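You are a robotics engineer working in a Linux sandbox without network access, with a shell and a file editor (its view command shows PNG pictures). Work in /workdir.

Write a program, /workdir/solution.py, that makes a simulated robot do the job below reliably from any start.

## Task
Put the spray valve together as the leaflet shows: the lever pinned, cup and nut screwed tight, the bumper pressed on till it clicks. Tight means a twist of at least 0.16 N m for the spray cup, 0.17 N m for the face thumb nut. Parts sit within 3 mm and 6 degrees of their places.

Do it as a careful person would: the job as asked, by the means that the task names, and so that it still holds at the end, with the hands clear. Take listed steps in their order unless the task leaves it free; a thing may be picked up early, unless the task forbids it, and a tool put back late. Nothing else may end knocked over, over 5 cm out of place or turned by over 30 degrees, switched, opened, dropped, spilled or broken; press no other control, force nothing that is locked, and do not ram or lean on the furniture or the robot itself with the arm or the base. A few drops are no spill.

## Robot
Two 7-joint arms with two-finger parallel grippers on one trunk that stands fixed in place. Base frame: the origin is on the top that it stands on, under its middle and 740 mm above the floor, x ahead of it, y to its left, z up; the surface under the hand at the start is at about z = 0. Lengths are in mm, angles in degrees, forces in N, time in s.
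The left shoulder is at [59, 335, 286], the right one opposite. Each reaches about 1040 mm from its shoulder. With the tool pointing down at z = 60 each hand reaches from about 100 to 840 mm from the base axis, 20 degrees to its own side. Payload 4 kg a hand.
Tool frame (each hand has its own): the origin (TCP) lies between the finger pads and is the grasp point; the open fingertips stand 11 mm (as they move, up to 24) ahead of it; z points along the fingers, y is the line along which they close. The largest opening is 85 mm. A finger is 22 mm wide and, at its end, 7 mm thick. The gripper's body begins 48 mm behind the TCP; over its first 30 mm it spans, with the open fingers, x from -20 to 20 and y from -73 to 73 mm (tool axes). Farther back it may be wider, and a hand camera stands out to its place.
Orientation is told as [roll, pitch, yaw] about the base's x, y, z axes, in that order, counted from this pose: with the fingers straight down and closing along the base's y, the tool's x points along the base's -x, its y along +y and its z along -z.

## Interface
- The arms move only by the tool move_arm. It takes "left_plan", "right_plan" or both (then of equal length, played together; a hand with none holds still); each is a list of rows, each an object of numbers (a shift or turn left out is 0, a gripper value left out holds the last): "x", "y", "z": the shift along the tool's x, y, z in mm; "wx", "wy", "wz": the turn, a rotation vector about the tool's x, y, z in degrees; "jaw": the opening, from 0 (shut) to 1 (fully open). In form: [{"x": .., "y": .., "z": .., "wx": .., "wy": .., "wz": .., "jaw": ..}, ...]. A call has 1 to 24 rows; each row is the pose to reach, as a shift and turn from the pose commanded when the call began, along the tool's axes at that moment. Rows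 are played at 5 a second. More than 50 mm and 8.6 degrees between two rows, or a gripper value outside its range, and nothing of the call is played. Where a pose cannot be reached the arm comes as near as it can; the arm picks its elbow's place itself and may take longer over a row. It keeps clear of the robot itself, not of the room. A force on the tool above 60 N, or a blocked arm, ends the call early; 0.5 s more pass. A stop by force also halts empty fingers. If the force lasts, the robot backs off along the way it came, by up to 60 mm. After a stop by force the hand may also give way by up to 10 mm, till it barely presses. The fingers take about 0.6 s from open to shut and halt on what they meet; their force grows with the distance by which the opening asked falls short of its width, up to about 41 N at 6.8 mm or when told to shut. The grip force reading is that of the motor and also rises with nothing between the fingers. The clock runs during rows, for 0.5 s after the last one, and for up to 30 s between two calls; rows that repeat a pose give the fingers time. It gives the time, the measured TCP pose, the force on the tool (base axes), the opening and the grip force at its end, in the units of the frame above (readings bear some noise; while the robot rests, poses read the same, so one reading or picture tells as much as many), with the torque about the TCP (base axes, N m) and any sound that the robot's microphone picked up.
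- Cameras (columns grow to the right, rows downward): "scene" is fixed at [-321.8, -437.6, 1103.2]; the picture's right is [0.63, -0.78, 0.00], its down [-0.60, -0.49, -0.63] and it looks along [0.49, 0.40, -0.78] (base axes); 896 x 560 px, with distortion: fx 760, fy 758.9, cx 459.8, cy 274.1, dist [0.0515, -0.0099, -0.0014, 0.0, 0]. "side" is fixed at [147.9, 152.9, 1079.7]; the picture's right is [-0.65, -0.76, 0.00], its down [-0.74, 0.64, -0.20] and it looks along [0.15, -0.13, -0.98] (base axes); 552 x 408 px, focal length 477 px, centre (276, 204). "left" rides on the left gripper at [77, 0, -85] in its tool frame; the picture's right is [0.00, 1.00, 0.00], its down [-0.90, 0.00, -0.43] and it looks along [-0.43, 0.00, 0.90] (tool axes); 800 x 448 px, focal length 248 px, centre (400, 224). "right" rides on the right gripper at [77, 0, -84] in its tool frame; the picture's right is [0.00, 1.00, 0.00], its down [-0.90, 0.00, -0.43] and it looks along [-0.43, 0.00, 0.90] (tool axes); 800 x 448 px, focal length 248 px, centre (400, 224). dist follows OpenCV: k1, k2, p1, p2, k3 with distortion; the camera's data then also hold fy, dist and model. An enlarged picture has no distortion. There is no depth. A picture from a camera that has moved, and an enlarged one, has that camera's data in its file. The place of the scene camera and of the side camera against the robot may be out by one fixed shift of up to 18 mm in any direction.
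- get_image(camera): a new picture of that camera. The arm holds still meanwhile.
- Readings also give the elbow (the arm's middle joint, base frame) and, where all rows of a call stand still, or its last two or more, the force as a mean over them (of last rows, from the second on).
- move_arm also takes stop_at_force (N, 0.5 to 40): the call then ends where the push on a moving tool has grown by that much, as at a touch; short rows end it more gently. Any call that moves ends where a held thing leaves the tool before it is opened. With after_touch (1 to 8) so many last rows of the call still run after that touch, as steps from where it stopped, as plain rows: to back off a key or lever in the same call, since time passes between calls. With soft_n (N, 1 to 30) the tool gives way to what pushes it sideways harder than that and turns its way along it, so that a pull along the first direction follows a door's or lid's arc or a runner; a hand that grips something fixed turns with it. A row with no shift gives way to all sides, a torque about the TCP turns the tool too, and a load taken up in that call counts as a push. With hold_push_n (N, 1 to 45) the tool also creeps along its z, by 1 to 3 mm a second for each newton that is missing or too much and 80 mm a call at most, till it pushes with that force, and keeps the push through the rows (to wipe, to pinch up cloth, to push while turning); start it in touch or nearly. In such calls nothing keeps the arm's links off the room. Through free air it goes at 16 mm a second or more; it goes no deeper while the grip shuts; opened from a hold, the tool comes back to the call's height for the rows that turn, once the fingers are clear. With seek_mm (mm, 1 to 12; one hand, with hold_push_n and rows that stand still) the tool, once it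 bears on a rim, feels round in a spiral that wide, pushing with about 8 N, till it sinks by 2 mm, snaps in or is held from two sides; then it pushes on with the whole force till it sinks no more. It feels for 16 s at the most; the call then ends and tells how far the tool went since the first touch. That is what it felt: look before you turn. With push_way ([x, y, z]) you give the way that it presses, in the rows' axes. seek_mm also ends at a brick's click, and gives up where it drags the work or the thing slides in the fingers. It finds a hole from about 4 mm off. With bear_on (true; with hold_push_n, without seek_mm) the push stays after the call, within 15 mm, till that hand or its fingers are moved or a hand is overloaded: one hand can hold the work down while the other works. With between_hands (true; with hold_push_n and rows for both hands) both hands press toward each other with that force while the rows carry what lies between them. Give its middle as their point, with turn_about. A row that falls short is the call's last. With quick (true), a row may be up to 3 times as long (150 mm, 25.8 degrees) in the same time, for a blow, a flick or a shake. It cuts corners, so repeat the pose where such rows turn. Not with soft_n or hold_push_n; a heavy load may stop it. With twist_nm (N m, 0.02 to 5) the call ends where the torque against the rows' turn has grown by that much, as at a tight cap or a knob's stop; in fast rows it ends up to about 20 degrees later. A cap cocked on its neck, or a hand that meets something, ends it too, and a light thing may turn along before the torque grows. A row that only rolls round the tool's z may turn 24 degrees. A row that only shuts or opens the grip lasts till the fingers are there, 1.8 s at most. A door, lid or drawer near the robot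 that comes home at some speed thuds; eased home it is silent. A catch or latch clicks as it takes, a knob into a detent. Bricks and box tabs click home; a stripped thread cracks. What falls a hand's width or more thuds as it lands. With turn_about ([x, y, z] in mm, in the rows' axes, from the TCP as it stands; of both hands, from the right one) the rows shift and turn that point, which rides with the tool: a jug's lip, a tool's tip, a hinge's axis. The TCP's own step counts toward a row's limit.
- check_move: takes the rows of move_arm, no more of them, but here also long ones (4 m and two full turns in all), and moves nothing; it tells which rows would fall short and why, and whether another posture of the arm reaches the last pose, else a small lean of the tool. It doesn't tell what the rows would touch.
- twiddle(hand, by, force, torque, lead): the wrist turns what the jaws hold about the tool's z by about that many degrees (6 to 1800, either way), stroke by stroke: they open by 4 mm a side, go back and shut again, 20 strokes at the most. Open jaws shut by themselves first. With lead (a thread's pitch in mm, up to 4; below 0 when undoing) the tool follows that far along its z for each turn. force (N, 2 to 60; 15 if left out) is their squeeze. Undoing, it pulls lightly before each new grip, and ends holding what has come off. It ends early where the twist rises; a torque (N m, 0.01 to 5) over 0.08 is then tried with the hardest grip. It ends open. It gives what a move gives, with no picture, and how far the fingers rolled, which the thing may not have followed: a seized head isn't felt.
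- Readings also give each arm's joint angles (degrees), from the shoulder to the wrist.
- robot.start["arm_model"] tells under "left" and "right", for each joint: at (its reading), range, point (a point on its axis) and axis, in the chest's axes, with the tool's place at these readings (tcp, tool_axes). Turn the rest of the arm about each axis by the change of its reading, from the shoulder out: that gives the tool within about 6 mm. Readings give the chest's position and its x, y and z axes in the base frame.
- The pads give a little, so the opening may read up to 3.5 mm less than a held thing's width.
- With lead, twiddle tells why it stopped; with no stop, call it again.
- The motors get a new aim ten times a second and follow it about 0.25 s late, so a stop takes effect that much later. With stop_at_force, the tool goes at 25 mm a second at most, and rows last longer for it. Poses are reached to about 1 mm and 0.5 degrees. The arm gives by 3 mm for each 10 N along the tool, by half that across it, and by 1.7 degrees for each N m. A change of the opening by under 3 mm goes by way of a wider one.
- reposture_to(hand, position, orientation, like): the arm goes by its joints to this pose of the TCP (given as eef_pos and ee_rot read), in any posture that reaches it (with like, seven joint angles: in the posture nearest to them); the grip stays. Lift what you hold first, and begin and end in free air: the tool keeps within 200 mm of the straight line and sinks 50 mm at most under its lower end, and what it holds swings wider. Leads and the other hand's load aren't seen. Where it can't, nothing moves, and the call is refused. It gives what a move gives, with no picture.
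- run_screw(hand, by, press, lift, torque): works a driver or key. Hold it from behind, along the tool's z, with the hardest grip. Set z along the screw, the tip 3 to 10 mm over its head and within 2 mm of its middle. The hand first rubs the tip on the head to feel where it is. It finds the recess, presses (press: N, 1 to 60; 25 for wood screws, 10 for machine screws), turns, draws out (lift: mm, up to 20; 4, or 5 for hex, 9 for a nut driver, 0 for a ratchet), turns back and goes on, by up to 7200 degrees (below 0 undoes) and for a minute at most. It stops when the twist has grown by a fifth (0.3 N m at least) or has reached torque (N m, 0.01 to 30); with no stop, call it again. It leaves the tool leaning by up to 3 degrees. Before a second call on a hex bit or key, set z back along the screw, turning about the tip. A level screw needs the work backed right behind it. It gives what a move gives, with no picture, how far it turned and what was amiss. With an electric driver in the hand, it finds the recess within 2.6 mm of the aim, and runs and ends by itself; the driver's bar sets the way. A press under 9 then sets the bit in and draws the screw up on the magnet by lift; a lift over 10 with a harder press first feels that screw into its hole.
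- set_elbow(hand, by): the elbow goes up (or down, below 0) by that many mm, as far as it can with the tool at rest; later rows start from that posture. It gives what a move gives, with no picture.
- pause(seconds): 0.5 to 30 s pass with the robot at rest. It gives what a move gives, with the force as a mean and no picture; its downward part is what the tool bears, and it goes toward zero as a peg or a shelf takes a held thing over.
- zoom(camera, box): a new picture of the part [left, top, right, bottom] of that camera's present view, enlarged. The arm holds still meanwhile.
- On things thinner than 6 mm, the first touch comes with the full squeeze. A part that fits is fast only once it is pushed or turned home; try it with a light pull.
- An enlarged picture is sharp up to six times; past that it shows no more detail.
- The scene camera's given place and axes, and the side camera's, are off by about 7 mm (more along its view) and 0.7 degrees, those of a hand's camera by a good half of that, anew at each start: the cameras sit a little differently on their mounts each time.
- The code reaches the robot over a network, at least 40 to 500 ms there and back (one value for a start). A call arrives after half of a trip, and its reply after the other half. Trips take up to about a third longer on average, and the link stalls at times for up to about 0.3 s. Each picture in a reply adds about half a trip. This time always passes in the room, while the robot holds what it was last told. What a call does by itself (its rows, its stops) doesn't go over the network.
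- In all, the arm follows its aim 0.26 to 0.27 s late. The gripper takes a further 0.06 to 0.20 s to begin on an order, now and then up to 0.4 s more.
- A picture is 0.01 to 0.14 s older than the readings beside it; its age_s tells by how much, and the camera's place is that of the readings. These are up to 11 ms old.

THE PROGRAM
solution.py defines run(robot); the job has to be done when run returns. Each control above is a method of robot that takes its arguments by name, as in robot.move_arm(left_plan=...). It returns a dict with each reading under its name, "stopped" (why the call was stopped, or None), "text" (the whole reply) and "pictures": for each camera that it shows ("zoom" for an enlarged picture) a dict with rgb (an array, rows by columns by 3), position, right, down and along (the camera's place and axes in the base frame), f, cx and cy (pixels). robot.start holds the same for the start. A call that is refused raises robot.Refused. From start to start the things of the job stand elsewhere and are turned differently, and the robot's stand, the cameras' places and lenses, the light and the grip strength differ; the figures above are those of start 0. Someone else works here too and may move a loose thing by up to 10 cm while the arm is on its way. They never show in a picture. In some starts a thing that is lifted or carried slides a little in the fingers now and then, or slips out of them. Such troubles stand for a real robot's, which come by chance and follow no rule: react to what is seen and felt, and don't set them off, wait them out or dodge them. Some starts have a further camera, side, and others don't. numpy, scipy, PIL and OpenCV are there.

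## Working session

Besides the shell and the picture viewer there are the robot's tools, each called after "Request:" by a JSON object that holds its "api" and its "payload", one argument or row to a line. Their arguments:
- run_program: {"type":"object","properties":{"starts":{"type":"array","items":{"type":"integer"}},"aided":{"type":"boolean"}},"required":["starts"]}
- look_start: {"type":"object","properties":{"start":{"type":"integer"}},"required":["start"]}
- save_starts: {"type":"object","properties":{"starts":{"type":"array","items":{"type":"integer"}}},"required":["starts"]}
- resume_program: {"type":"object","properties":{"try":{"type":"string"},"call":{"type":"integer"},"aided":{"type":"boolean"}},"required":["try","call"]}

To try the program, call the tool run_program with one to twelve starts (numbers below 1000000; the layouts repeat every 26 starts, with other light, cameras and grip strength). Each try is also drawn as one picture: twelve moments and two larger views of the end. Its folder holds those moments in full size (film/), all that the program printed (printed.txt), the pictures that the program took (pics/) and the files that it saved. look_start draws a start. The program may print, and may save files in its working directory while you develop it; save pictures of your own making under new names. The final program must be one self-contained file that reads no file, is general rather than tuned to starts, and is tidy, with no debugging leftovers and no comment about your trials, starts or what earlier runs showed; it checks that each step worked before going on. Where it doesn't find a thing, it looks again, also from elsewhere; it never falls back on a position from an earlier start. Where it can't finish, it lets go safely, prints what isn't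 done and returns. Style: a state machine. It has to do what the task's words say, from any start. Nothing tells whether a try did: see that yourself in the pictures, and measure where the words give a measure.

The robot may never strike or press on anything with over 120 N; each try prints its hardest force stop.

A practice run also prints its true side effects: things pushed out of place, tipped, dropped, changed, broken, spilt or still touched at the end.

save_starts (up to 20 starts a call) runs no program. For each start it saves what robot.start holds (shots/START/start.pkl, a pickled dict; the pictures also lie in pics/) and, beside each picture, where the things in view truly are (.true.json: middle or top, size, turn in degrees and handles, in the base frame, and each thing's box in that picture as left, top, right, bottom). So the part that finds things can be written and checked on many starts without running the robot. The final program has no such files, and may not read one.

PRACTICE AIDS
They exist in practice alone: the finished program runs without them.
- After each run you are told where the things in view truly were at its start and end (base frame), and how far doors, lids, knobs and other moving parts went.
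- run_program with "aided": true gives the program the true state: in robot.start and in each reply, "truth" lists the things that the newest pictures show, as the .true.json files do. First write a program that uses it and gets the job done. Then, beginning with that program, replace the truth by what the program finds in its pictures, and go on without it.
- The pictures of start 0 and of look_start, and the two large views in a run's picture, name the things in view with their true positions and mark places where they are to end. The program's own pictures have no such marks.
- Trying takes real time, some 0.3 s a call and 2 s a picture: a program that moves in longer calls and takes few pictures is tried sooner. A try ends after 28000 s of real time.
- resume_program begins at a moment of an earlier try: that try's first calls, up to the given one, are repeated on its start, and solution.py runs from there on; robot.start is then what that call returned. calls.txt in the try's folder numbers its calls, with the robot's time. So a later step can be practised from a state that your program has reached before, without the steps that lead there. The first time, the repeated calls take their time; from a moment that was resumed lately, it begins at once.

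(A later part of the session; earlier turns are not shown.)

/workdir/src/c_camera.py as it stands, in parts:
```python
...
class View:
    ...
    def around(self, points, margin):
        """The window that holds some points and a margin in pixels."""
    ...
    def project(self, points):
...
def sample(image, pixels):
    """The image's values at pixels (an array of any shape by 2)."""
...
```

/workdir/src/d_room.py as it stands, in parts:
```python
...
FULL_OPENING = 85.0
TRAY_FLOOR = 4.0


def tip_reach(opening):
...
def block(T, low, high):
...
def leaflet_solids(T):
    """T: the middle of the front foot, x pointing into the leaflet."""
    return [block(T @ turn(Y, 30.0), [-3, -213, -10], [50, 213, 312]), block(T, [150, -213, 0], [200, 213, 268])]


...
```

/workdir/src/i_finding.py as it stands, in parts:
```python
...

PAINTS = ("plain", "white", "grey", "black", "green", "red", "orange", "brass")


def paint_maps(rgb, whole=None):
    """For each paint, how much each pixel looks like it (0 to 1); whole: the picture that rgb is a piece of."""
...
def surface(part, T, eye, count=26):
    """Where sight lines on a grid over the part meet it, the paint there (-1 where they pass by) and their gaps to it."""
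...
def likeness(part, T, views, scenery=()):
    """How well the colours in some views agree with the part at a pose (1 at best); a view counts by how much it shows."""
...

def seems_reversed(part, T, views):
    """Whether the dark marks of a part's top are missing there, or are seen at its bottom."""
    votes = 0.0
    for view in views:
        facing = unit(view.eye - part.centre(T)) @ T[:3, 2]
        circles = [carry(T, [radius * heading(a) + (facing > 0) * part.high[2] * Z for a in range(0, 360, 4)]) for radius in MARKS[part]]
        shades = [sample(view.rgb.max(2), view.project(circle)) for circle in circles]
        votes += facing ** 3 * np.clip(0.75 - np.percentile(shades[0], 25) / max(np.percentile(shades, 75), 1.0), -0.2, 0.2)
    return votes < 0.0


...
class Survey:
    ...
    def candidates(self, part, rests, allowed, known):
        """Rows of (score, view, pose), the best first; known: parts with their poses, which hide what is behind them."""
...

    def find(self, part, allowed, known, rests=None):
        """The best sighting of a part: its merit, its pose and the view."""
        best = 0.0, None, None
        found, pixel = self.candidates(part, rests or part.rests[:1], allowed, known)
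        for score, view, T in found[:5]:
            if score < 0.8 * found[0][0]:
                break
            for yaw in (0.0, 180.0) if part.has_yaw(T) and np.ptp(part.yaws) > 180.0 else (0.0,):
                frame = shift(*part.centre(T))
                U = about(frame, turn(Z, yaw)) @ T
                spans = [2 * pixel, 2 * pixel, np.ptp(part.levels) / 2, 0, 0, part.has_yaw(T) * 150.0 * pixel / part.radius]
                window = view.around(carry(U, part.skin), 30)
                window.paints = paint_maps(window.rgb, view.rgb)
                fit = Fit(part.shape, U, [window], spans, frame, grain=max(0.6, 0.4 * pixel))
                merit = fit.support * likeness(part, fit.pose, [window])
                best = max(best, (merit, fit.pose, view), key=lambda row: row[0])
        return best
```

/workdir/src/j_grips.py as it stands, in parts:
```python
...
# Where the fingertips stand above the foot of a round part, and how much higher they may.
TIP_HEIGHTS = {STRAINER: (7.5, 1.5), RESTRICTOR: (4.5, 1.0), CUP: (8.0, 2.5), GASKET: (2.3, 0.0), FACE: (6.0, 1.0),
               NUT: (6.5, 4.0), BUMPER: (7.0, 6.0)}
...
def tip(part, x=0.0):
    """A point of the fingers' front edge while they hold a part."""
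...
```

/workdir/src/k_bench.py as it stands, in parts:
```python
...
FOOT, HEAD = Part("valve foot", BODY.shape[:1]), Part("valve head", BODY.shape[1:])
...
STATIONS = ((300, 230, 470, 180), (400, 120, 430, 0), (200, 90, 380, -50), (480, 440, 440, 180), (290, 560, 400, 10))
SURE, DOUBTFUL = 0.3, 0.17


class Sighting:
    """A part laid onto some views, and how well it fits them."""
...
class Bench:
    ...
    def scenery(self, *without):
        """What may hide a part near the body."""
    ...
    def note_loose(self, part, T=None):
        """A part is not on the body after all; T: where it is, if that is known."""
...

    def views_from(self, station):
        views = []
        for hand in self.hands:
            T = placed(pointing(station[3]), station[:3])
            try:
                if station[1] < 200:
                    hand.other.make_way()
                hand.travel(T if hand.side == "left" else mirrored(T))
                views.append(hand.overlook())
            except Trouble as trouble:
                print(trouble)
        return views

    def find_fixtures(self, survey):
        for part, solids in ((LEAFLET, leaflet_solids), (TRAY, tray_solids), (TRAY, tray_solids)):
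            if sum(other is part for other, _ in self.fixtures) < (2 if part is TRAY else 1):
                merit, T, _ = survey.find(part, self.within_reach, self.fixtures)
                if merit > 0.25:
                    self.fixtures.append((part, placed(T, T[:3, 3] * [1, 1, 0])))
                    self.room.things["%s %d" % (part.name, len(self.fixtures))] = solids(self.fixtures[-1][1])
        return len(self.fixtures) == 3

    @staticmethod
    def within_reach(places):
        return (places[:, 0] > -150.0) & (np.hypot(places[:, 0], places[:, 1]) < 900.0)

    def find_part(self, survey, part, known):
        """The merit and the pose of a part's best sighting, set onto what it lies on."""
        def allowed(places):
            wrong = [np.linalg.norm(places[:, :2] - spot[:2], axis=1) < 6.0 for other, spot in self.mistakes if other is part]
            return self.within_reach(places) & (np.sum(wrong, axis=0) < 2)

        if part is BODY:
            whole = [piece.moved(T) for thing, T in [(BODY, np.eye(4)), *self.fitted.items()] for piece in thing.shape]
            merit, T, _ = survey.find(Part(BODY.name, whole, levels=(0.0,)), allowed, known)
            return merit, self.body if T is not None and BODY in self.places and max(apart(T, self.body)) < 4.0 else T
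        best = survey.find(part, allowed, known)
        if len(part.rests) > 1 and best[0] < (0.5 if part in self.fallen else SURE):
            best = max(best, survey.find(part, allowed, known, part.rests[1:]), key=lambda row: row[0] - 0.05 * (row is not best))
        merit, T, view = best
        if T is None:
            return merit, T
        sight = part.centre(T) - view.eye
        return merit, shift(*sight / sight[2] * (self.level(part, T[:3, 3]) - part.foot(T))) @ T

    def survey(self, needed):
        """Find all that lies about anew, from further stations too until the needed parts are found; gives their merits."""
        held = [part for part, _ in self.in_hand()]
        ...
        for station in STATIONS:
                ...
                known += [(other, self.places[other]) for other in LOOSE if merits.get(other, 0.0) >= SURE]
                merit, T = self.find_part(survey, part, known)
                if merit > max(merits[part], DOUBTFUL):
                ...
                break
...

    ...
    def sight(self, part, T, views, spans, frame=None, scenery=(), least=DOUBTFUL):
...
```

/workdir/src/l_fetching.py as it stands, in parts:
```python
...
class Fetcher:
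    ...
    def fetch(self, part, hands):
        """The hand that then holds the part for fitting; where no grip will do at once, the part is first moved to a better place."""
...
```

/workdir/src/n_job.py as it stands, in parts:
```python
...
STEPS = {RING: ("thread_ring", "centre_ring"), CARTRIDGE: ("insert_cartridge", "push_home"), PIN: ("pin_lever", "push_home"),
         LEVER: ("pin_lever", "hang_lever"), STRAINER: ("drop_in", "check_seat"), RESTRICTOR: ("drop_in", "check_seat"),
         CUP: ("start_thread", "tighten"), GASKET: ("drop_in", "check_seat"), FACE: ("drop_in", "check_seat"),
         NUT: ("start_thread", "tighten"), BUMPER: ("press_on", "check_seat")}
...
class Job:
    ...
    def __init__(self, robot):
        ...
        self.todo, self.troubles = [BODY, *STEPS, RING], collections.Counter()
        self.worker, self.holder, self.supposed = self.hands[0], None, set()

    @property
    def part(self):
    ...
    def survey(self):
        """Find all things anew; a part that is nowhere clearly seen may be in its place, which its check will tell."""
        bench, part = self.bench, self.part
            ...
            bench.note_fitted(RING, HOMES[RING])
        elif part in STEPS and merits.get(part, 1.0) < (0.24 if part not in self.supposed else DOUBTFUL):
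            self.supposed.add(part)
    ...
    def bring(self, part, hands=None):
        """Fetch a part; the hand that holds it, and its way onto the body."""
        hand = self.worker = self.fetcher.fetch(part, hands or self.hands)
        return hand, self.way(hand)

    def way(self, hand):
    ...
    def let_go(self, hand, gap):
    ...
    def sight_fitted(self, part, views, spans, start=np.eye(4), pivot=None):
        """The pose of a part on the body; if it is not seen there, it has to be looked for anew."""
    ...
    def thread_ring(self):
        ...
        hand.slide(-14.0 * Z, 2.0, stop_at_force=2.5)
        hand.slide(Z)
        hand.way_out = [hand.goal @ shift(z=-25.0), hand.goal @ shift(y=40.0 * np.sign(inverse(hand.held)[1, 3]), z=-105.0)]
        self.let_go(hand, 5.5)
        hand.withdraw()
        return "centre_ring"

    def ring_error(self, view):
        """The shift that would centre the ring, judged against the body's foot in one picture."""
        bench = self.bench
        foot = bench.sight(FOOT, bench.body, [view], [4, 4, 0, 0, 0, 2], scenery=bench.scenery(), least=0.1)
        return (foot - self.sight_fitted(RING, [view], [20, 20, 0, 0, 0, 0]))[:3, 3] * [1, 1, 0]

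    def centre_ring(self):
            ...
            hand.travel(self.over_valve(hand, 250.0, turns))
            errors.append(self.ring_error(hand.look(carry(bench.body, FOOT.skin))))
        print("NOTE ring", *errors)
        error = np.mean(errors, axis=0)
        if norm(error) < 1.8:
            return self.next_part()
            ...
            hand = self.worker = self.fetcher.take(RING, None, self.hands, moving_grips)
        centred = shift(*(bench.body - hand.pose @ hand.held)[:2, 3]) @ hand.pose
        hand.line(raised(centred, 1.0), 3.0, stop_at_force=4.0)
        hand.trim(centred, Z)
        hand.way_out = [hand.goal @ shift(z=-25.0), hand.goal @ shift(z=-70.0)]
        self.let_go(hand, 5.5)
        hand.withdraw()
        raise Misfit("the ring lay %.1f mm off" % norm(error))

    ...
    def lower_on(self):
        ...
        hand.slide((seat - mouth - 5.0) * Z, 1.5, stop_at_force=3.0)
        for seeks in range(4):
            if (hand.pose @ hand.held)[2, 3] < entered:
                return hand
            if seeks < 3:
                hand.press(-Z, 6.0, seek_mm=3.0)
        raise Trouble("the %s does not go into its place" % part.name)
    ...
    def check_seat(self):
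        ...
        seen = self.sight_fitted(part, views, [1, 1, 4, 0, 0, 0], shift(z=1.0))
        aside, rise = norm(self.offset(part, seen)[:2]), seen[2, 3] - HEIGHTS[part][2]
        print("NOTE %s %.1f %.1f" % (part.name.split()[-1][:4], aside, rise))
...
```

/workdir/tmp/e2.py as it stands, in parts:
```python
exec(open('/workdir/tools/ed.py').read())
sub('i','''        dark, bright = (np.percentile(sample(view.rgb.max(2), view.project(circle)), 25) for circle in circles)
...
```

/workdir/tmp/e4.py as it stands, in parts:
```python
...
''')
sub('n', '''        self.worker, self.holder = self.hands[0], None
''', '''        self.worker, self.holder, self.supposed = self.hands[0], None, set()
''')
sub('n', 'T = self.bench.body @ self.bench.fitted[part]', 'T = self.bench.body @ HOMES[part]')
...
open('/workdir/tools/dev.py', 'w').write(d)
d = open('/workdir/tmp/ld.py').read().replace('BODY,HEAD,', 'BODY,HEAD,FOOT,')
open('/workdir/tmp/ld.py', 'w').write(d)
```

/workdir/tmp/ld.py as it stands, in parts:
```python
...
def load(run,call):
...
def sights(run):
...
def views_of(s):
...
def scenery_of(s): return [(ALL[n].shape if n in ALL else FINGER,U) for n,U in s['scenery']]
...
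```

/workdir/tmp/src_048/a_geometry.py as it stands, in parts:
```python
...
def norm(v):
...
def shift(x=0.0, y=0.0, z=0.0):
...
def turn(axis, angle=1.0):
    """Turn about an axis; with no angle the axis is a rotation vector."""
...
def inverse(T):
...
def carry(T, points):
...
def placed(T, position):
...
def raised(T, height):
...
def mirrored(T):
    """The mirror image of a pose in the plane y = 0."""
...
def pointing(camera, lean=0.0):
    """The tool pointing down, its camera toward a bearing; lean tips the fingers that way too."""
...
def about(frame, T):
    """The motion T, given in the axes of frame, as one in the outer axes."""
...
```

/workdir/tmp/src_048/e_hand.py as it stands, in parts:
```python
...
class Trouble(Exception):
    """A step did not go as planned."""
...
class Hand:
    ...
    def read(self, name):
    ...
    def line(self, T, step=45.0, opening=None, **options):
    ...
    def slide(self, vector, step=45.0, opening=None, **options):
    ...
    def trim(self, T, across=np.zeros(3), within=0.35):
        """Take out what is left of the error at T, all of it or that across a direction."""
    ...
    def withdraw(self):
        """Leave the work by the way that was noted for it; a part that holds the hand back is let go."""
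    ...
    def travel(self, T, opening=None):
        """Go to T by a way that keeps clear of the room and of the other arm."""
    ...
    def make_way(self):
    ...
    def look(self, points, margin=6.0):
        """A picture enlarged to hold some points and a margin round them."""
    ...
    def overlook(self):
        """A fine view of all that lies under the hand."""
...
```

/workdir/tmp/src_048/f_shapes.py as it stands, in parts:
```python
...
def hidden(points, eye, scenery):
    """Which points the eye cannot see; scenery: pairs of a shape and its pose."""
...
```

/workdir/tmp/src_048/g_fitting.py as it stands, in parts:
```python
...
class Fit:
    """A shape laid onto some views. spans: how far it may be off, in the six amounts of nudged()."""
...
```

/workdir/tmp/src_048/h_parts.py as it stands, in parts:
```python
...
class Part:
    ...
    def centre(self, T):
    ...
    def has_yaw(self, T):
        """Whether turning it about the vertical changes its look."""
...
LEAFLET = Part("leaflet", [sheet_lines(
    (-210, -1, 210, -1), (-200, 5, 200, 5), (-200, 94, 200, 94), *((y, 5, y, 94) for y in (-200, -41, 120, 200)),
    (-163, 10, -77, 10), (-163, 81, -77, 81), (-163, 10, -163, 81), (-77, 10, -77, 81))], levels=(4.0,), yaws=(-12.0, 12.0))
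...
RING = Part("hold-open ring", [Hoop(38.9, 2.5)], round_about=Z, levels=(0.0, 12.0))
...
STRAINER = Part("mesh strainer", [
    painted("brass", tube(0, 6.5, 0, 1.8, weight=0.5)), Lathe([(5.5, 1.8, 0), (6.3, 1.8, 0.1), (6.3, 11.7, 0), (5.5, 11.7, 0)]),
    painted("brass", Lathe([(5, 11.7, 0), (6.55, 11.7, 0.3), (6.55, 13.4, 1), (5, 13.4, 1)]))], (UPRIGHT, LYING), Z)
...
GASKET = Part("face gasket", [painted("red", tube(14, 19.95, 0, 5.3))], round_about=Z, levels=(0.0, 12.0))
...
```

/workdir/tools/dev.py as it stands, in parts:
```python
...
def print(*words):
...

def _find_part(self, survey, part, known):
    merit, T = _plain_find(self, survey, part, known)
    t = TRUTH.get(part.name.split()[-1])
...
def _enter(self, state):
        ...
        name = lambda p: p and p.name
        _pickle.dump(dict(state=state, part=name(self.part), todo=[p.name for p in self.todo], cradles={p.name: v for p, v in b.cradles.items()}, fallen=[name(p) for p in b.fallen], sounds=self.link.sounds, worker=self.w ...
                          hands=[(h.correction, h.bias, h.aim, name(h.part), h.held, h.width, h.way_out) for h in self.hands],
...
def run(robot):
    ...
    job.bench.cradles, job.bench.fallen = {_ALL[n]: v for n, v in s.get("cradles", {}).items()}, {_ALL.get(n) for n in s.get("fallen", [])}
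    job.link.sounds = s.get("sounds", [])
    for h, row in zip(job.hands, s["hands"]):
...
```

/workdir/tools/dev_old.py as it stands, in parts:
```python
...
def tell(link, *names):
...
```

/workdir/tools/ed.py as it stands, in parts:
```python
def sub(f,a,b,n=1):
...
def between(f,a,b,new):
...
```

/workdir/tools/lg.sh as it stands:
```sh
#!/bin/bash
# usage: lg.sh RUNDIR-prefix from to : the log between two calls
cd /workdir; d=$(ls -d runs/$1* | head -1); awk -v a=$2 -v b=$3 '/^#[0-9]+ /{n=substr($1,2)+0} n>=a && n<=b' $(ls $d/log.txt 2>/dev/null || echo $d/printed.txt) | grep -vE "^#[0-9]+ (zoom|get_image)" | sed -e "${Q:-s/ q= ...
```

View /workdir/tmp/m.png

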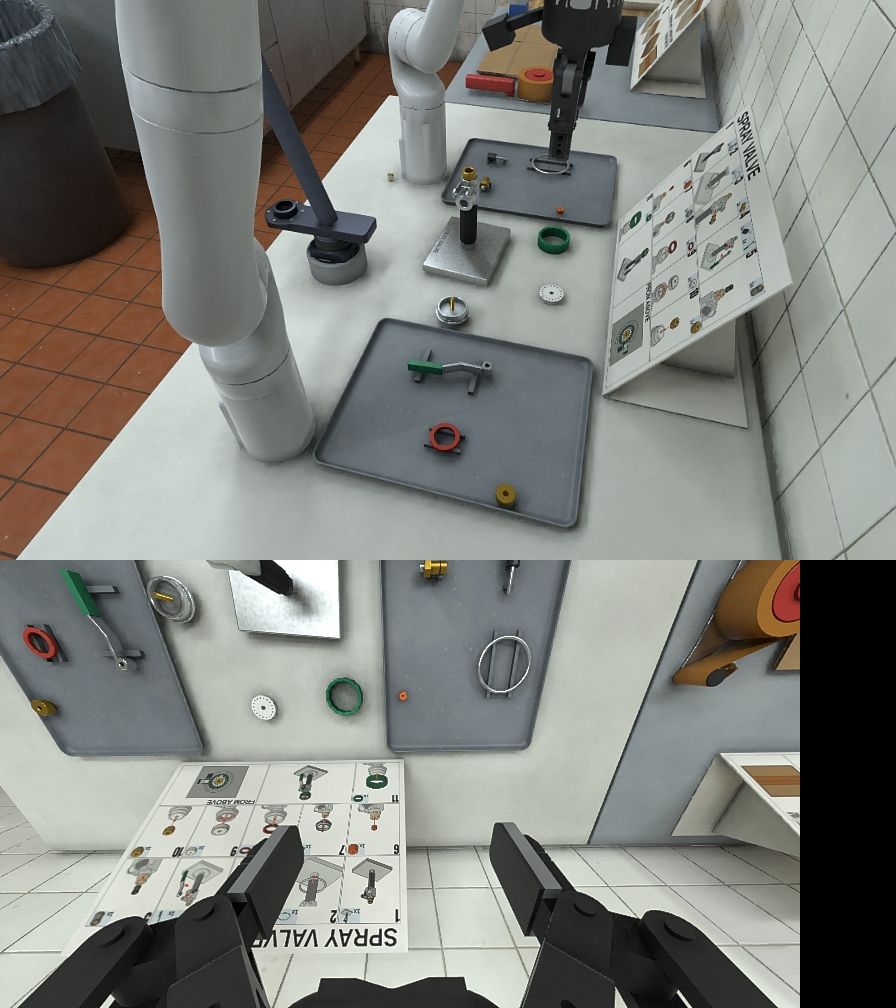

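```bash
cd /workdir; for r in 049_start2 049_start12 049_start1; do grep -n -A12 "STATE check_seat mesh" runs/$r/log.txt | grep -E "SEE|zoom" | cut -c1-160; done; cat tmp/ld.py | head -70; cat src/h_parts.py | sed -n 1,100p
```

```text
609-#483 zoom left
611-#485 zoom left
612-  SEE body [483, 485] sp=[4,4,2,0,0,3] sup=0.70 merit=0.67 moved=[-0.1,0.2,0.1]/[0.0,-0.0,-0.2] err=[-0.0,0.3,0.1] tilt=0 dyaw=0.0 (3.2s)
613-  SEE strainer [483, 485] sp=[1,1,4,0,0,0] sup=0.38 merit=0.13 moved=[-0.6,-0.0,0.5]/[0.0,0.0,-0.0] err=[221.4,-148.7,157.2] tilt=0 (1.4s)
332-#253 zoom left
334-#255 zoom left
335-  SEE body [253, 255] sp=[4,4,2,0,0,3] sup=0.68 merit=0.56 moved=[0.0,-0.0,-0.6]/[0.0,-0.0,0.3] err=[-0.1,-0.0,-0.6] tilt=0 dyaw=0.6 (3.3s)
336-  SEE strainer [253, 255] sp=[1,1,4,0,0,0] sup=0.58 merit=0.26 moved=[0.8,-0.5,-1.9]/[0.0,0.0,0.0] err=[0.7,-0.5,-1.8] tilt=0 (1.2s)
502-#364 zoom left
504-#366 zoom left
505-  SEE body [364, 366] sp=[4,4,2,0,0,3] sup=0.65 merit=0.61 moved=[-0.3,-0.3,0.0]/[0.0,0.0,0.1] err=[0.1,0.4,0.0] tilt=0 dyaw=-0.2 (2.2s)
506-  SEE strainer [364, 366] sp=[1,1,4,0,0,0] sup=0.50 merit=0.21 moved=[-0.1,0.5,-2.3]/[-0.0,0.0,-0.0] err=[0.1,0.8,-1.5] tilt=0 (0.7s)
import sys; sys.path.insert(0,'/workdir/tools')
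from L import *
import re
np.set_printoptions(suppress=True,precision=1,linewidth=200)
ALL={p.name:p for p in (LEAFLET,TRAY,BODY,HEAD,FOOT,*LOOSE)}
def load(run,call):
    d=glob.glob('/workdir/runs/%s*'%run)[0]
    s=pickle.load(open(d+'/state_%d.pkl'%call,'rb'))
    rb=Fake(); rb.start={**pickle.load(open('/workdir/shots/0/start.pkl','rb')),**s['start']}
    for l in open(d+'/log.txt' if os.path.exists(d+'/log.txt') else d+'/printed.txt'):
        m=re.match(r'#(\d+) \w+ ([lr])\d* .*p=(\[.*?\]) r=(\[.*?\]).* w=([\d.]+) q=(\[.*?\])',l)
        if m and int(m[1])<=call:
            h={'l':'left','r':'right'}[m[2]]
            rb.start.update({h+'_eef_pos':eval(m[3]),h+'_ee_rot':eval(m[4]),h+'_gripper_width':float(m[5]),h+'_joint angles':eval(m[6])})
    job=Job(rb); hand={h.side:h for h in job.hands}
    job.worker, job.holder = hand[s["worker"]], hand.get(s["holder"])
    job.todo = [ALL[n] for n in s["todo"]] if "todo" in s else [p for p in job.todo[:-1] if p.name not in s["done"]] + [RING]
    job.bench.cradles, job.bench.fallen = {ALL[n]: v for n, v in s.get("cradles", {}).items()}, {ALL.get(n) for n in s.get("fallen", [])}
    for h,row in zip(job.hands,s['hands']):
        h.correction,h.bias,h.aim,name,h.held,h.width,h.way_out=row; h.part=ALL.get(name)
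    b=job.bench
    b.fixtures=[(ALL[n],T) for n,T in s['fixtures']]
    b.places,b.fitted=({ALL[n]:T for n,T in s[k].items()} for k in ('places','fitted'))
    job.room.things=s['things']
    return job
def sights(run):
    d=glob.glob('/workdir/runs/%s*'%run)[0]; out=[]
    with open(d+'/sights.pkl','rb') as f:
        while True:
            try: out.append(dict(pickle.load(f),dir=d))
            except EOFError: return out
def pic_of(d,n):
    calls=[int(l.split()[0]) for l in open(d+'/calls.txt') if l.split()[-1:]==['zoom']]
    pics=sorted(glob.glob(d+'/pics/*_zoom.png'),key=lambda f:int(os.path.basename(f).split('_')[0]))
    return pics[calls.index(n)-len(calls)]
def views_of(s):
    vs=[]
    for n,side,P,opening in s['views']:
        v=loadview(pic_of(s['dir'],n)); assert norm(v.eye-P[:3,3])<15; v.pose=P; v.opening=opening; v.number=n; vs.append(v)
    return vs
def scenery_of(s): return [(ALL[n].shape if n in ALL else FINGER,U) for n,U in s['scenery']]
def sight_at(run,n,k=0): return [s for s in sights(run) if s['views'][-1][0]==n][k]


# ------------------------------------------------------------------- parts

class Part:
    """A thing to be found. rests: the ways it can lie, as turns of its frame; the first is the usual one."""

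    def __init__(self, name, shape, rests=(np.eye(4),), round_about=None, levels=(0.0, 4.0), yaws=(-180.0, 180.0), grain=0.25):
        self.name, self.shape, self.round_about, self.levels, self.yaws = name, shape, round_about, levels, yaws
        self.outlines = [carry(piece.pose, piece.skin()) for piece in shape]
        self.skin, self.hulls = np.vstack(self.outlines), self.outlines
        self.low, self.high = self.skin.min(0), self.skin.max(0)
        self.middle = (self.low + self.high) / 2
        self.radius = float(np.linalg.norm(self.skin - self.middle, axis=1).max())
        self.grain = np.clip(self.radius / 110.0, grain, 0.6)
        self.rests = [raised(R, -self.foot(R)) for R in rests]

    def foot(self, T):
        return float(carry(T, self.skin)[:, 2].min())

    def centre(self, T):
        return carry(T, self.middle)

    def has_yaw(self, T):
        """Whether turning it about the vertical changes its look."""
        return self.round_about is None or abs(T[2, :3] @ self.round_about) < 0.9

    def resting(self, up):
        """The part on the table at the origin, with a direction of its own frame turned up."""
        R = swing(up, Z)
        return shift(*-self.centre(R)[:2], -self.foot(R)) @ R

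    def reversed(self, T):
        return T @ about(shift(*self.middle), UPSIDE_DOWN)

    def solids(self, T):
        if self.round_about is Z:
            return [post(T, outline[:, 0].max(), outline[:, 2].min(), outline[:, 2].max()) for outline in self.outlines]
        return [block(T, outline.min(0), outline.max(0)) for outline in self.outlines]


def bar(a, b, width, height, weight=1.0):
    a, b = np.array(a), np.array(b)
    aside = unit(b - a)[::-1] * [-1, 1] * width / 2
    return Prism([a - aside, b - aside, b + aside, a + aside], -height / 2, height / 2, weight=weight)


def sheet_lines(*lines):
    return Wire([carry(shift(z=5.0) @ turn(Y, 30.0), [(0, a, b), (0, c, d)]) for a, b, c, d in lines])


HINGE, BORE = np.array([38.0, 0.0, 158.0]), np.array([26.0, 0.0, 130.6])
PLATE_TOP, SPIGOT_TOP = 18.5, 179.8
LEVER_EYE = shift(52.4, 9.2)
UPRIGHT, UPSIDE_DOWN, LYING = np.eye(4), turn(Y, 180.0), turn(Y, 90.0)

LEAFLET = Part("leaflet", [sheet_lines(
    (-210, -1, 210, -1), (-200, 5, 200, 5), (-200, 94, 200, 94), *((y, 5, y, 94) for y in (-200, -41, 120, 200)),
    (-163, 10, -77, 10), (-163, 81, -77, 81), (-163, 10, -163, 81), (-77, 10, -77, 81))], levels=(4.0,), yaws=(-12.0, 12.0))
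LEAFLET.hulls = [np.array([(x, y, z) for x, z in ((0, 0), (155, 270)) for y in (-210, 210)])]
TRAY = Part("tray", [painted("grey", brick([-170, -130, 0], [170, 130, 13]))], levels=(0.0,), yaws=(-90.0, 90.0))
BODY = Part("valve body", [
    brick([-74.1, -59.3, 0], [74.1, 59.3, PLATE_TOP]),
    painted("black", Lathe([(0, 28, 0), (14.8, 28, 0.3), (14.8, 115, 0), (0, 115, 0)])),
    brick([-14.5, -14.5, 115], [1, 14.5, 147], weight=0.2), brick([-14.5, -14.5, 147], [14.5, 14.5, 156.5], weight=0.2),
    Lathe([(9, 156, 0), (13.4, 156, 0), (13.4, 168, 0.5), (9, 168, 0)], weight=0.5),
    painted("brass", Lathe([(7.1, 166, 0), (10.9, 166, 0), (10.9, 168, 1), (10.9, 179.3, 1.5), (7.1, 179.7, 1.5)], weight=1.5)),
    Lathe([(7.2, 2, 0), (14.9, 2, 0), (14.9, 25.3, 1), (7.2, 25.7, 1)], shift(z=BORE[2]) @ ALONG_X),
    *(tube(3.8, 7.7, y, y + 3.6, shift(*HINGE) @ ALONG_Y) for y in (-12.3, 8.7)),
    *(brick([14, y, 151.8], [32, y + 3.6, 164.2], weight=0.6) for y in (-12.3, 8.7))], levels=(0.0,))
RING = Part("hold-open ring", [Hoop(38.9, 2.5)], round_about=Z, levels=(0.0, 12.0))
CARTRIDGE = Part("valve cartridge", [
    Lathe([(0, -18, 0), (3.8, -18, 0.5), (4.5, -17.3, 0), (4.5, -12, 0), (0, -12, 0)], ALONG_X, 0.6),
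    painted("brass", Prism(polygon(6, 18.0), -12, -4, ALONG_X @ turn(Z, 30.0))),
    painted("brass", Lathe([(0, -4, 0), (6.9, -4, 0.5), (6.9, 7.8, 0.7), (6.9, 9.7, 0.7), (6.9, 17, 0), (5.9, 18, 1),
                            (0, 18, 0)], ALONG_X))], round_about=X, levels=(0.0, 10.0))
PIN = Part("pivot pin", [
    painted("black", Prism(polygon(8, 15.5), -23.7, -6, ALONG_X)),
    Lathe([(0, -6, 0), (3, -6, 0.5), (3, 21, 0), (1.85, 24.1, 1), (0, 24.1, 0)], ALONG_X)], round_about=X, levels=(0.0, 10.0))
LEVER = Part("squeeze lever", [
    painted("green", bar((-59.9, -12.6), (-9.9, -8.7), 9.7, 15.4)), bar((-9.9, -8.7), (16.1, 3.5), 4.3, 14.0, 0.7),
    bar((16.1, 3.5), (49.3, 4.0), 4.3, 14.0, 0.7), tube(3.2, 8.0, -7.5, 7.5, LEVER_EYE)],
    (UPRIGHT, turn(X, 180.0)), levels=(0.0, 12.0))
STRAINER = Part("mesh strainer", [
    painted("brass", tube(0, 6.5, 0, 1.8, weight=0.5)), Lathe([(5.5, 1.8, 0), (6.3, 1.8, 0.1), (6.3, 11.7, 0), (5.5, 11.7, 0)]),
    painted("brass", Lathe([(5, 11.7, 0), (6.55, 11.7, 0.3), (6.55, 13.4, 1), (5, 13.4, 1)]))], (UPRIGHT, LYING), Z)
RESTRICTOR = Part("flow restrictor", [painted("orange", tube(1.5, 6.4, 0, 9.6))], (UPRIGHT, LYING), Z)
CUP = Part("spray cup", [
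    Lathe([(11.5, 0, 0.5), (15, 0, 0.5), (15, 12.4, 0), (26.85, 12.4, 0.5), (26.85, 15.3, 1), (24, 15.3, 0), (24, 27.5, 1),
           (21.15, 27.5, 1), (21.15, 18.6, 0.4), (0, 18.6, 0), (0, 12, 0), (11.5, 12, 0)]),
    painted("brass", Lathe([(0, 18.6, 0), (2.9, 18.6, 0), (2.9, 44.9, 1), (2.1, 45.7, 1), (0, 45.7, 0)]))],
    (UPRIGHT, turn(Y, 103.0), turn(Y, 140.0)), Z)
GASKET = Part("face gasket", [painted("red", tube(14, 19.95, 0, 5.3))], round_about=Z, levels=(0.0, 12.0))
FACE = Part("spray face", [painted("white", Lathe([(3.4, 0, 1), (19.85, 0, 0.5), (19.85, 11.2, 1), (3.4, 11.2, 2.5)]))],
            (UPRIGHT, LYING), Z)
NUT = Part("face thumb nut", [painted("brass", Lathe([(3.3, 0, 1), (8, 0, 0.5), (8, 5.1, 0), (12, 5.1, 1), (12, 16, 1),
                                                      (3.3, 16, 1)]))], (UPRIGHT, LYING, turn(Y, 52.0), UPSIDE_DOWN), Z)
BUMPER = Part("rubber bumper", [painted("green", tube(24.2, 28.4, 0, 22.0))], (UPRIGHT, LYING), Z, grain=0.6)
# The tops of these parts are dark on one circle and bright on another; their bottoms are bright on both.
MARKS = {FACE: (16.3, 12.0), STRAINER: (4.2, 5.7)}
```

```bash
cd /workdir/tmp; cat > t1.py <<'E'
exec(open('ld.py').read())
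import cv2
tiles=[]
rows=[('049_start2',485),('049_start12',255),('049_start1',366)]
for r in glob.glob('/workdir/runs/045*'):
    for s in sights(os.path.basename(r)):
        if s['part']=='mesh strainer' and list(s['spans'])==[1,1,4,0,0,0]: rows.append((os.path.basename(r),s['views'][-1][0]))
print(rows)
for r,n in rows:
    s=[s for s in sights(r) if s['views'][-1][0]==n and s['part']=='mesh strainer'][0]
    col=[]
    for v in views_of(s):
        c=v.project(s['start'][:3,3][None]+[0,0,18])[0]
        k=v.focal[0]/norm(v.eye-s['start'][:3,3]-[0,0,18])
        h=int(16*k); u,w=int(c[0]),int(c[1])
        t=np.pad(v.rgb,((h,h),(h,h),(0,0)))[w:w+2*h,u:u+2*h]
        col.append(cv2.resize(t.astype(np.uint8),(240,240),interpolation=cv2.INTER_CUBIC))
    print(r,round(s['merit'],2))
    tiles.append(np.vstack(col))
cv2.imwrite('m.png',np.hstack(tiles)[:,:,::-1])
E
python t1.py; ls /workdir/runs
```

```text
[('049_start2', 485), ('049_start12', 255), ('049_start1', 366), ('045_start9', 287), ('045_start3', 291), ('045_start6', 238), ('045_start0', 269)]
049_start2 0.13
049_start12 0.26
001_start0
003_start0
004_start0
005_start0
006_start0
007_start0
008_start0
008_start1
009_start0
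010_start0
011_start0
012_start0
013_start0
014_start0
015_start0
016_start0
017_start0
018_start0
019_start0
020_start0
021_start0
022_start0
023_start0
024_start0
025_start0
026_start0
027_start0
028_start0
029_start0
030_start0
031_start0
032_start0
033_start0
034_start0
035_start0
036_start0
036_start1
036_start10
036_start11
036_start2
036_start3
036_start4
036_start5
036_start6
036_start7
036_start8
036_start9
037_start0
037_start3
038_start3
039_start3
040_start3
041_start0
041_start3
041_start6
041_start9
042_start0
043_start0
044_start0
044_start3
044_start6
044_start9
045_start0
045_start3
045_start6
045_start9
046_start6
047_start6
048_start1
048_start2
048_start4
048_start5
049_start1
049_start12
049_start2
049_start7Traceback (most recent call last):
  File "/workdir/tmp/t1.py", line 10, in <module>
    s=[s for s in sights(r) if s['views'][-1][0]==n and s['part']=='mesh strainer'][0]
      ~~~~~~~~~~~~~~~~~~~~~~~~~~~~~~~~~~~~~~~~~~~~~~~~~~~~~~~~~~~~~~~~~~~~~~~~~~~~~^^^
IndexError: list index out of range
```

```bash
cd /workdir/tmp; cat > t1.py <<'E'
exec(open('ld.py').read())
import cv2
tiles=[]
for r in sorted(glob.glob('/workdir/runs/049*'))+sorted(glob.glob('/workdir/runs/045*')):
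  r=os.path.basename(r)
  S=[]
  with open('/workdir/runs/%s/sights.pkl'%r,'rb') as f:
    while True:
        try: S.append(dict(pickle.load(f),dir='/workdir/runs/'+r))
        except EOFError: break
  for s in S:
    if not(s['part']=='mesh strainer' and list(s['spans'])==[1,1,4,0,0,0]): continue
    col=[]
    for v in views_of(s):
        c=v.project(s['start'][:3,3][None]+[0,0,18])[0]
        k=v.focal[0]/norm(v.eye-s['start'][:3,3]-[0,0,18])
        h=int(16*k); u,w=int(c[0]),int(c[1])
        t=np.pad(v.rgb,((h,h),(h,h),(0,0)))[w:w+2*h,u:u+2*h]
        col.append(cv2.resize(t.astype(np.uint8),(200,200),interpolation=cv2.INTER_CUBIC))
    print(r,round(s['merit'],2))
    tiles.append(np.vstack(col))
cv2.imwrite('m.png',np.hstack(tiles)[:,:,::-1])
E
python t1.py; sed -i "s#def sights(run):\n##" ld.py; python - <<'E'
s=open('/workdir/tmp/ld.py').read()
s=s.replace("glob.glob('/workdir/runs/%s*'%run)[0]","sorted(glob.glob('/workdir/runs/%s*'%run))[0]")
open('/workdir/tmp/ld.py','w').write(s)
E
sed -i 's/ls -d runs\/$1\* | head -1/ls -d runs\/$1* | sort | head -1/' /workdir/tools/lg.sh
```

```text
049_start1 0.21
049_start12 0.26
049_start2 0.13
045_start0 0.33
045_start3 0.25
045_start6 0.25
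045_start9 0.16
```

View /workdir/tmp/m.png

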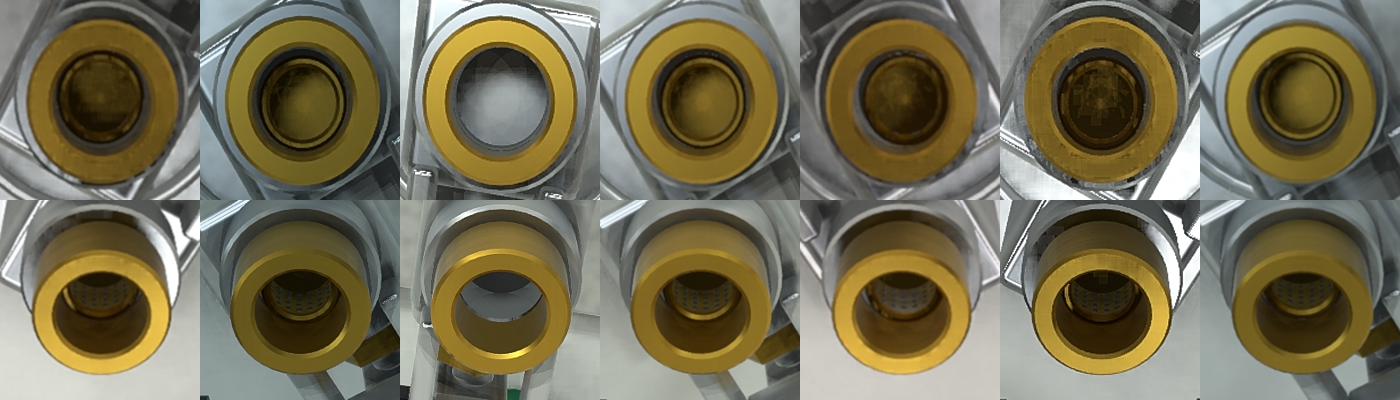

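```bash
cd /workdir/tmp; cat > t1.py <<'E'
exec(open('ld.py').read())
for r in sorted(glob.glob('/workdir/runs/049*'))+sorted(glob.glob('/workdir/runs/045*')):
  r=os.path.basename(r)
  for s in sights(r):
    if not(s['part']=='mesh strainer' and list(s['spans'])==[1,1,4,0,0,0]): continue
    out=[]
    for v in views_of(s):
        T=raised(s['start'],-1)
        pts,paints,gaps=surface(STRAINER,T,v.eye)
        ok=(paints==PAINTS.index('brass'))&~hidden(pts,v.eye,scenery_of(s))
        out.append((int(ok.sum()),round(float(1-sample(v.paints[0],v.project(pts[ok])).mean()),2),round(float(sample(v.paints[-1],v.project(pts[ok])).mean()),2)))
    print(r,round(s['merit'],2),out)
E
python t1.py
```

```text
049_start1 0.21 [(178, 0.96, 0.94), (45, 0.98, 0.94)]
049_start12 0.26 [(184, 0.86, 0.86), (50, 0.76, 0.76)]
049_start2 0.13 [(182, 0.0, 0.0), (54, 0.13, 0.13)]
045_start0 0.33 [(178, 0.96, 0.96), (48, 0.96, 0.96)]
045_start3 0.25 [(177, 0.94, 0.93), (40, 0.92, 0.9)]
045_start6 0.25 [(182, 0.94, 0.93), (50, 0.91, 0.89)]
045_start9 0.16 [(169, 0.99, 0.99), (38, 0.9, 0.9)]
```

```bash
cd /workdir; cp -r src tmp/src_049; cat > tmp/p1.py <<'E'
exec(open('/workdir/tools/ed.py').read())
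# strainer colour test
sub('i','''def seems_reversed(part, T, views):''','''def shows_paint(part, paint, T, views, scenery):
    """Whether a paint is seen at most of the places where the part would show it."""
    shares = []
    for view in views:
        points, paints, _ = surface(part, T, view.eye)
        points = points[(paints == PAINTS.index(paint)) & ~hidden(points, view.eye, scenery)]
        shares += list(sample(view.paints[PAINTS.index(paint)], view.project(points)))
    return sum(shares) >= 0.45 * len(shares)


def seems_reversed(part, T, views):''')
sub('i','''PAINTS = ("plain", "white", "grey", "black", "green", "red", "orange", "brass")
''','''PAINTS = ("plain", "white", "grey", "black", "green", "red", "orange", "brass")
SURE, DOUBTFUL, FAINT = 0.3, 0.17, 0.06  # merits of a sighting
''')
sub('k','''SURE, DOUBTFUL = 0.3, 0.17
''','')
s=open('/workdir/src/i_finding.py').read()
i=s.index('    def find(self, part, allowed, known, rests=None):')
s=s[:i]+'''    @staticmethod
    def rate(part, T, view, pixel):
        """A candidate laid onto a view: its merit, its pose and the view."""
        spans = [2 * pixel, 2 * pixel, np.ptp(part.levels) / 2, 0, 0, part.has_yaw(T) * 150.0 * pixel / part.radius]
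        window = view.around(carry(T, part.skin), 30)
        window.paints = paint_maps(window.rgb, view.rgb)
        fit = Fit(part.shape, T, [window], spans, shift(*part.centre(T)), grain=max(0.6, 0.4 * pixel))
        return fit.support * likeness(part, fit.pose, [window]), fit.pose, view

    def find(self, part, allowed, known, rests=None, look_again=None):
        """The best sighting of a part; look_again, if given, enlarges a piece of a view and so settles doubts."""
        found, pixel = self.candidates(part, rests or part.rests[:1], allowed, known)
        rows = [self.rate(part, about(shift(*part.centre(T)), turn(Z, yaw)) @ T, view, pixel)
                for score, view, T in found[:5] if score >= 0.8 * found[0][0]
                for yaw in ((0.0, 180.0) if part.has_yaw(T) and np.ptp(part.yaws) > 180.0 else (0.0,))]
        rows.sort(key=lambda row: -row[0])
        if look_again and rows and rows[0][0] < SURE:
            rows = [self.rate(part, T, look_again(view, carry(T, part.skin)), pixel) for merit, T, view in rows[:3] if merit > FAINT]
        return max(rows, key=lambda row: row[0], default=(0.0, None, None))
'''
open('/workdir/src/i_finding.py','w').write(s)
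between('k','    def views_from(self, station):','    def find_fixtures','''    def take_station(self, hand, T):
        if abs(T[1, 3]) < 200.0:
            hand.other.make_way()
        hand.travel(T)

    def views_from(self, station):
        views, T = [], placed(pointing(station[3]), station[:3])
        for hand, tool in zip(self.hands, (T, mirrored(T))):
            try:
                self.take_station(hand, tool)
                views.append(hand.overlook())
                views[-1].source = hand, tool
            except Trouble as trouble:
                print(trouble)
        return views

    def look_again(self, view, points):
        hand, tool = view.source
        self.take_station(hand, tool)
        return hand.look(points, 12.0)

''')
between('k','    @staticmethod\n    def within_reach','        def allowed','''    def within_reach(self, places):
        """Which of some places are on the table, in whose middle the leaflet stands, and near enough."""
        near = (places[:, 0] > -150.0) & (np.hypot(places[:, 0], places[:, 1]) < 900.0)
        for T in [T for part, T in self.fixtures if part is LEAFLET]:
            near &= np.abs(carry(inverse(T), places)[:, 1]) < TABLE_HALF + 20.0
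        return near

    def find_part(self, survey, part, known, look_again):
        """The merit and the pose of a part's best sighting, set onto what it lies on."""
''')
sub('k','''        best = survey.find(part, allowed, known)
        if len(part.rests) > 1 and best[0] < (0.5 if part in self.fallen else SURE):
            best = max(best, survey.find(part, allowed, known, part.rests[1:]), key=lambda row: row[0] - 0.05 * (row is not best))
''','''        best = survey.find(part, allowed, known, part.rests[:1], look_again)
        if len(part.rests) > 1 and best[0] < (0.5 if part in self.fallen else SURE):
            lying = survey.find(part, allowed, known, part.rests[1:], look_again if best[0] < SURE else None)
            best = lying if lying[0] > best[0] + 0.05 else best
''')
sub('k','merit, T = self.find_part(survey, part, known)','merit, T = self.find_part(survey, part, known, self.look_again if part in needed else None)')
sub('d','''TRAY_FLOOR = 4.0
''','''TRAY_FLOOR = 4.0
TABLE_HALF = 600.0
''')
sub('d','''    """T: the middle of the front foot, x pointing into the leaflet."""
    return [block(T @ turn(Y, 30.0), [-3, -213, -10], [50, 213, 312]), block(T, [150, -213, 0], [200, 213, 268])]
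''','''    """T: the middle of the front foot, x pointing into the leaflet. What lies beyond the table's ends is kept clear of, too."""
    beyond = [block(T @ shift(y=side * (TABLE_HALF + gap + 300.0)), [-800, -300, 0], [200, 300, height])
              for side in (1, -1) for gap, height in ((80.0, 120), (200.0, 300))]
    return [block(T @ turn(Y, 30.0), [-3, -213, -10], [50, 213, 312]), block(T, [150, -213, 0], [200, 213, 268]), *beyond]
''')
# job
sub('n','''        self.worker, self.holder, self.supposed = self.hands[0], None, set()
''','''        self.worker, self.holder = self.hands[0], None
        self.brought, self.supposed = set(), set()
''')
sub('n','''        """Find all things anew; a part that is nowhere clearly seen may be in its place, which its check will tell."""''',
'''        """Find all things anew; a part that was fetched and is nowhere clearly seen may be in its place, which its check will tell."""''')
sub('n','elif part in STEPS and merits','elif part in self.brought and merits')
sub('n','''        hand = self.worker = self.fetcher.fetch(part, hands or self.hands)
''','''        hand = self.worker = self.fetcher.fetch(part, hands or self.hands)
        self.brought.add(part)
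''')
sub('n','''        hand.way_out = [hand.goal @ shift(z=-25.0), hand.goal @ shift(y=40.0 * np.sign(inverse(hand.held)[1, 3]), z=-105.0)]
        self.let_go(hand, 5.5)
        hand.withdraw()
        return "centre_ring"

    def ring_error(self, view):
        """The shift that would centre the ring, judged against the body's foot in one picture."""
        bench = self.bench
        foot = bench.sight(FOOT, bench.body, [view], [4, 4, 0, 0, 0, 2], scenery=bench.scenery(), least=0.1)
        return (foot - self.sight_fitted(RING, [view], [20, 20, 0, 0, 0, 0]))[:3, 3] * [1, 1, 0]
''','''        self.settle_ring(hand, shift(y=40.0 * np.sign(inverse(hand.held)[1, 3]), z=-105.0))
        return "centre_ring"

    def ring_error(self, view, ring):
        """The shift that would centre the ring from the pose that a view shows, judged against the body's foot in that view."""
        foot = self.bench.sight(FOOT, self.bench.body, [view], [4, 4, 0, 0, 0, 2], scenery=self.bench.scenery(), least=0.1)
        return (foot - ring)[:3, 3] * [1, 1, 0]

    def settle_ring(self, hand, retreat):
        """Slide the held ring until it is seen to lie evenly round the post, and leave it there."""
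        bench = self.bench
        for _ in range(3):
            hand.way_out = [hand.goal @ shift(z=-25.0), hand.goal @ retreat]
            view = hand.look(carry(bench.body, FOOT.skin))
            ring = Sighting(RING, hand.pose @ hand.held, [view], [8, 8, 0, 0, 0, 0], scenery=bench.scenery(RING))
            error = self.ring_error(view, ring.pose)
            print("NOTE held", error)
            if ring.merit < SURE or norm(error) < 0.7:
                break
            hand.held = inverse(hand.pose) @ ring.pose
            hand.slide(error, 3.0, stop_at_force=4.0)
        self.let_go(hand, 5.5)
        hand.withdraw()
''')
sub('n','''            errors.append(self.ring_error(hand.look(carry(bench.body, FOOT.skin))))
''','''            view = hand.look(carry(bench.body, FOOT.skin))
            errors.append(self.ring_error(view, self.sight_fitted(RING, [view], [20, 20, 0, 0, 0, 0])))
''')
sub('n','norm(error) < 1.8','norm(error) < 2.0')
sub('n','''        centred = shift(*(bench.body - hand.pose @ hand.held)[:2, 3]) @ hand.pose
        hand.line(raised(centred, 1.0), 3.0, stop_at_force=4.0)
        hand.trim(centred, Z)
        hand.way_out = [hand.goal @ shift(z=-25.0), hand.goal @ shift(z=-70.0)]
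        self.let_go(hand, 5.5)
        hand.withdraw()
''','''        hand.slide(Z)
        self.settle_ring(hand, shift(z=-70.0))
''')
sub('n','''        for seeks in range(4):
            if (hand.pose @ hand.held)[2, 3] < entered:
                return hand
''','''        for seeks in range(4):
            fingers_on_rim = part is GASKET and carry(hand.pose, [tip(part, -11.0), tip(part, 11.0)])[:, 2].min() < mouth + 1.2
            if fingers_on_rim or (hand.pose @ hand.held)[2, 3] < entered:
                return hand
''')
sub('n','''        aside, rise = norm(''','''        if part is STRAINER and not shows_paint(part, "brass", seen, views, bench.scenery(part)):
            bench.note_loose(part)
            raise Trouble("the valve's bore is empty")
        aside, rise = norm(''')
sub('j','GASKET: (2.3, 0.0)','GASKET: (2.7, 0.0)')
E
python tmp/p1.py; sed -i 's/def _find_part(self, survey, part, known):/def _find_part(self, survey, part, known, *more):/; s/_plain_find(self, survey, part, known)/_plain_find(self, survey, part, known, *more)/; s/    job.link.sounds = s.get("sounds", \[\])/&\n    job.brought = {_ALL[n] for n in s.get("brought", [])}/; s/sounds=self.link.sounds, /&brought=[p.name for p in self.brought], /' tools/dev.py; cat src/c_camera.py; python tools/lint.py
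```

```text
# ----------------------------------------------------------------- cameras

MOUNT = shift(76.8, 0.0, -84.6) @ turn(Y, -25.5) @ turn(Z, 90.0)
FOCAL, WIDTH, HEIGHT = 248.1, 800, 448


class View:
    """A picture with the pose of its camera (x right, y down, z along)."""

    def __init__(self, picture, correction=np.eye(4)):
        axes = np.array([picture["right"], picture["down"], picture["along"]], float).T
        u, _, vt = np.linalg.svd(axes)
        self.given = pose(u @ vt, picture["position"])
        self.pose = self.given @ correction
        self.rgb = np.ascontiguousarray(picture["rgb"], dtype=np.uint8)
        self.focal = np.array([picture["f"], picture.get("fy", picture["f"])], float)
        self.centre = np.array([picture["cx"], picture["cy"]], float) - 0.5
        self.distortion = np.zeros(5) if picture.get("dist") is None else np.array(picture["dist"], float)
        self.size = np.array(self.rgb.shape[1::-1])
        self.tool, self.opening = None, None

    @property
    def eye(self):
        return self.pose[:3, 3]

    def paints(self):
        return paint_maps(self.rgb)

    def window(self, low, high, zoom=1.0):
        """The part of this view between two corners (in pixels), enlarged."""
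        low, high = (np.clip(np.round(corner), 0, self.size).astype(int) for corner in (low, high))
        view = copy.copy(self)
        view.__dict__.pop("paints", None)
        view.size = np.round((high - low) * zoom).astype(int)
        view.rgb = cv2.resize(self.rgb[low[1]:high[1], low[0]:high[0]], tuple(view.size), interpolation=cv2.INTER_CUBIC)
        gain = view.size / (high - low)
        view.focal, view.centre = self.focal * gain, (self.centre - low + 0.5) * gain - 0.5
        return view

    def around(self, points, margin):
        """The window that holds some points and a margin in pixels."""
        pixels = np.clip(self.project(points), 0, self.size)
        return self.window(pixels.min(0) - margin, pixels.max(0) + margin)

    def project(self, points):
        c = (np.asarray(points, float) - self.eye) @ self.pose[:3, :3]
        xy = c[..., :2] / np.maximum(c[..., 2:], 1e-3)
        if self.distortion.any():
            k1, k2, p1, p2, k3 = self.distortion
            x, y = np.moveaxis(np.clip(xy, -1.5, 1.5), -1, 0)
            r = x * x + y * y
            gain = 1 + r * (k1 + r * (k2 + r * k3))
            xy = np.stack([x * gain + 2 * p1 * x * y + p2 * (r + 2 * x * x),
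                           y * gain + p1 * (r + 2 * y * y) + 2 * p2 * x * y], -1)
        return xy * self.focal + self.centre

    def rays(self, pixels):
        xy = (np.asarray(pixels, float) - self.centre) / self.focal
        return unit(np.concatenate([xy, np.ones_like(xy[..., :1])], -1) @ self.pose[:3, :3].T)

    def on_level(self, pixels, height):
        rays = self.rays(pixels)
        return self.eye + rays * ((height - self.eye[2]) / np.minimum(rays[..., 2:], -1e-3))

    def contains(self, pixels, border=2.0):
        return np.all((pixels >= border) & (pixels <= self.size - 1 - border), -1)


def sample(image, pixels):
    """The image's values at pixels (an array of any shape by 2)."""
    flat = np.clip(pixels, -1e4, 1e4).reshape(-1, 2).astype(np.float32)
    count = len(flat)
    grid = np.zeros((-(-max(count, 1) // 1024) * 1024, 2), np.float32)
    grid[:count] = flat
    values = cv2.remap(image, grid.reshape(-1, 1024, 2), None, cv2.INTER_LINEAR, borderMode=cv2.BORDER_REPLICATE)
    return values.reshape(len(grid), -1)[:count].reshape(pixels.shape[:-1] + image.shape[2:])


def mosaic(wide, tiles):
    """One fine view, made of a wide one and enlarged tiles of it; each tile has an exposure of its own."""
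    whole = wide.window((130, 0), (670, 345), tiles[0].focal[0] / wide.focal[0])
    for tile in tiles:
        gain = whole.focal / tile.focal
        warp = np.column_stack([np.diag(gain), whole.centre - gain * tile.centre])
        cover = cv2.warpAffine(np.ones(tile.rgb.shape[:2], np.uint8), warp, tuple(whole.size), flags=cv2.INTER_NEAREST) > 0
        fine = cv2.warpAffine(tile.rgb, warp, tuple(whole.size), borderMode=cv2.BORDER_REPLICATE)[cover]
        exposure = np.median((whole.rgb[cover][::7] + 1.0) / (fine[::7] + 1.0), axis=0)
        whole.rgb[cover] = np.clip(fine * exposure + 0.5, 0, 255)
    return whole
undefined set()
unused defs []
unused names [] unused attrs {'spread', 'shares'} unused imports set()
unknown attrs set()
unused local edges {'eye'}
unused local edges {'eye'}
long lines [2181]
```

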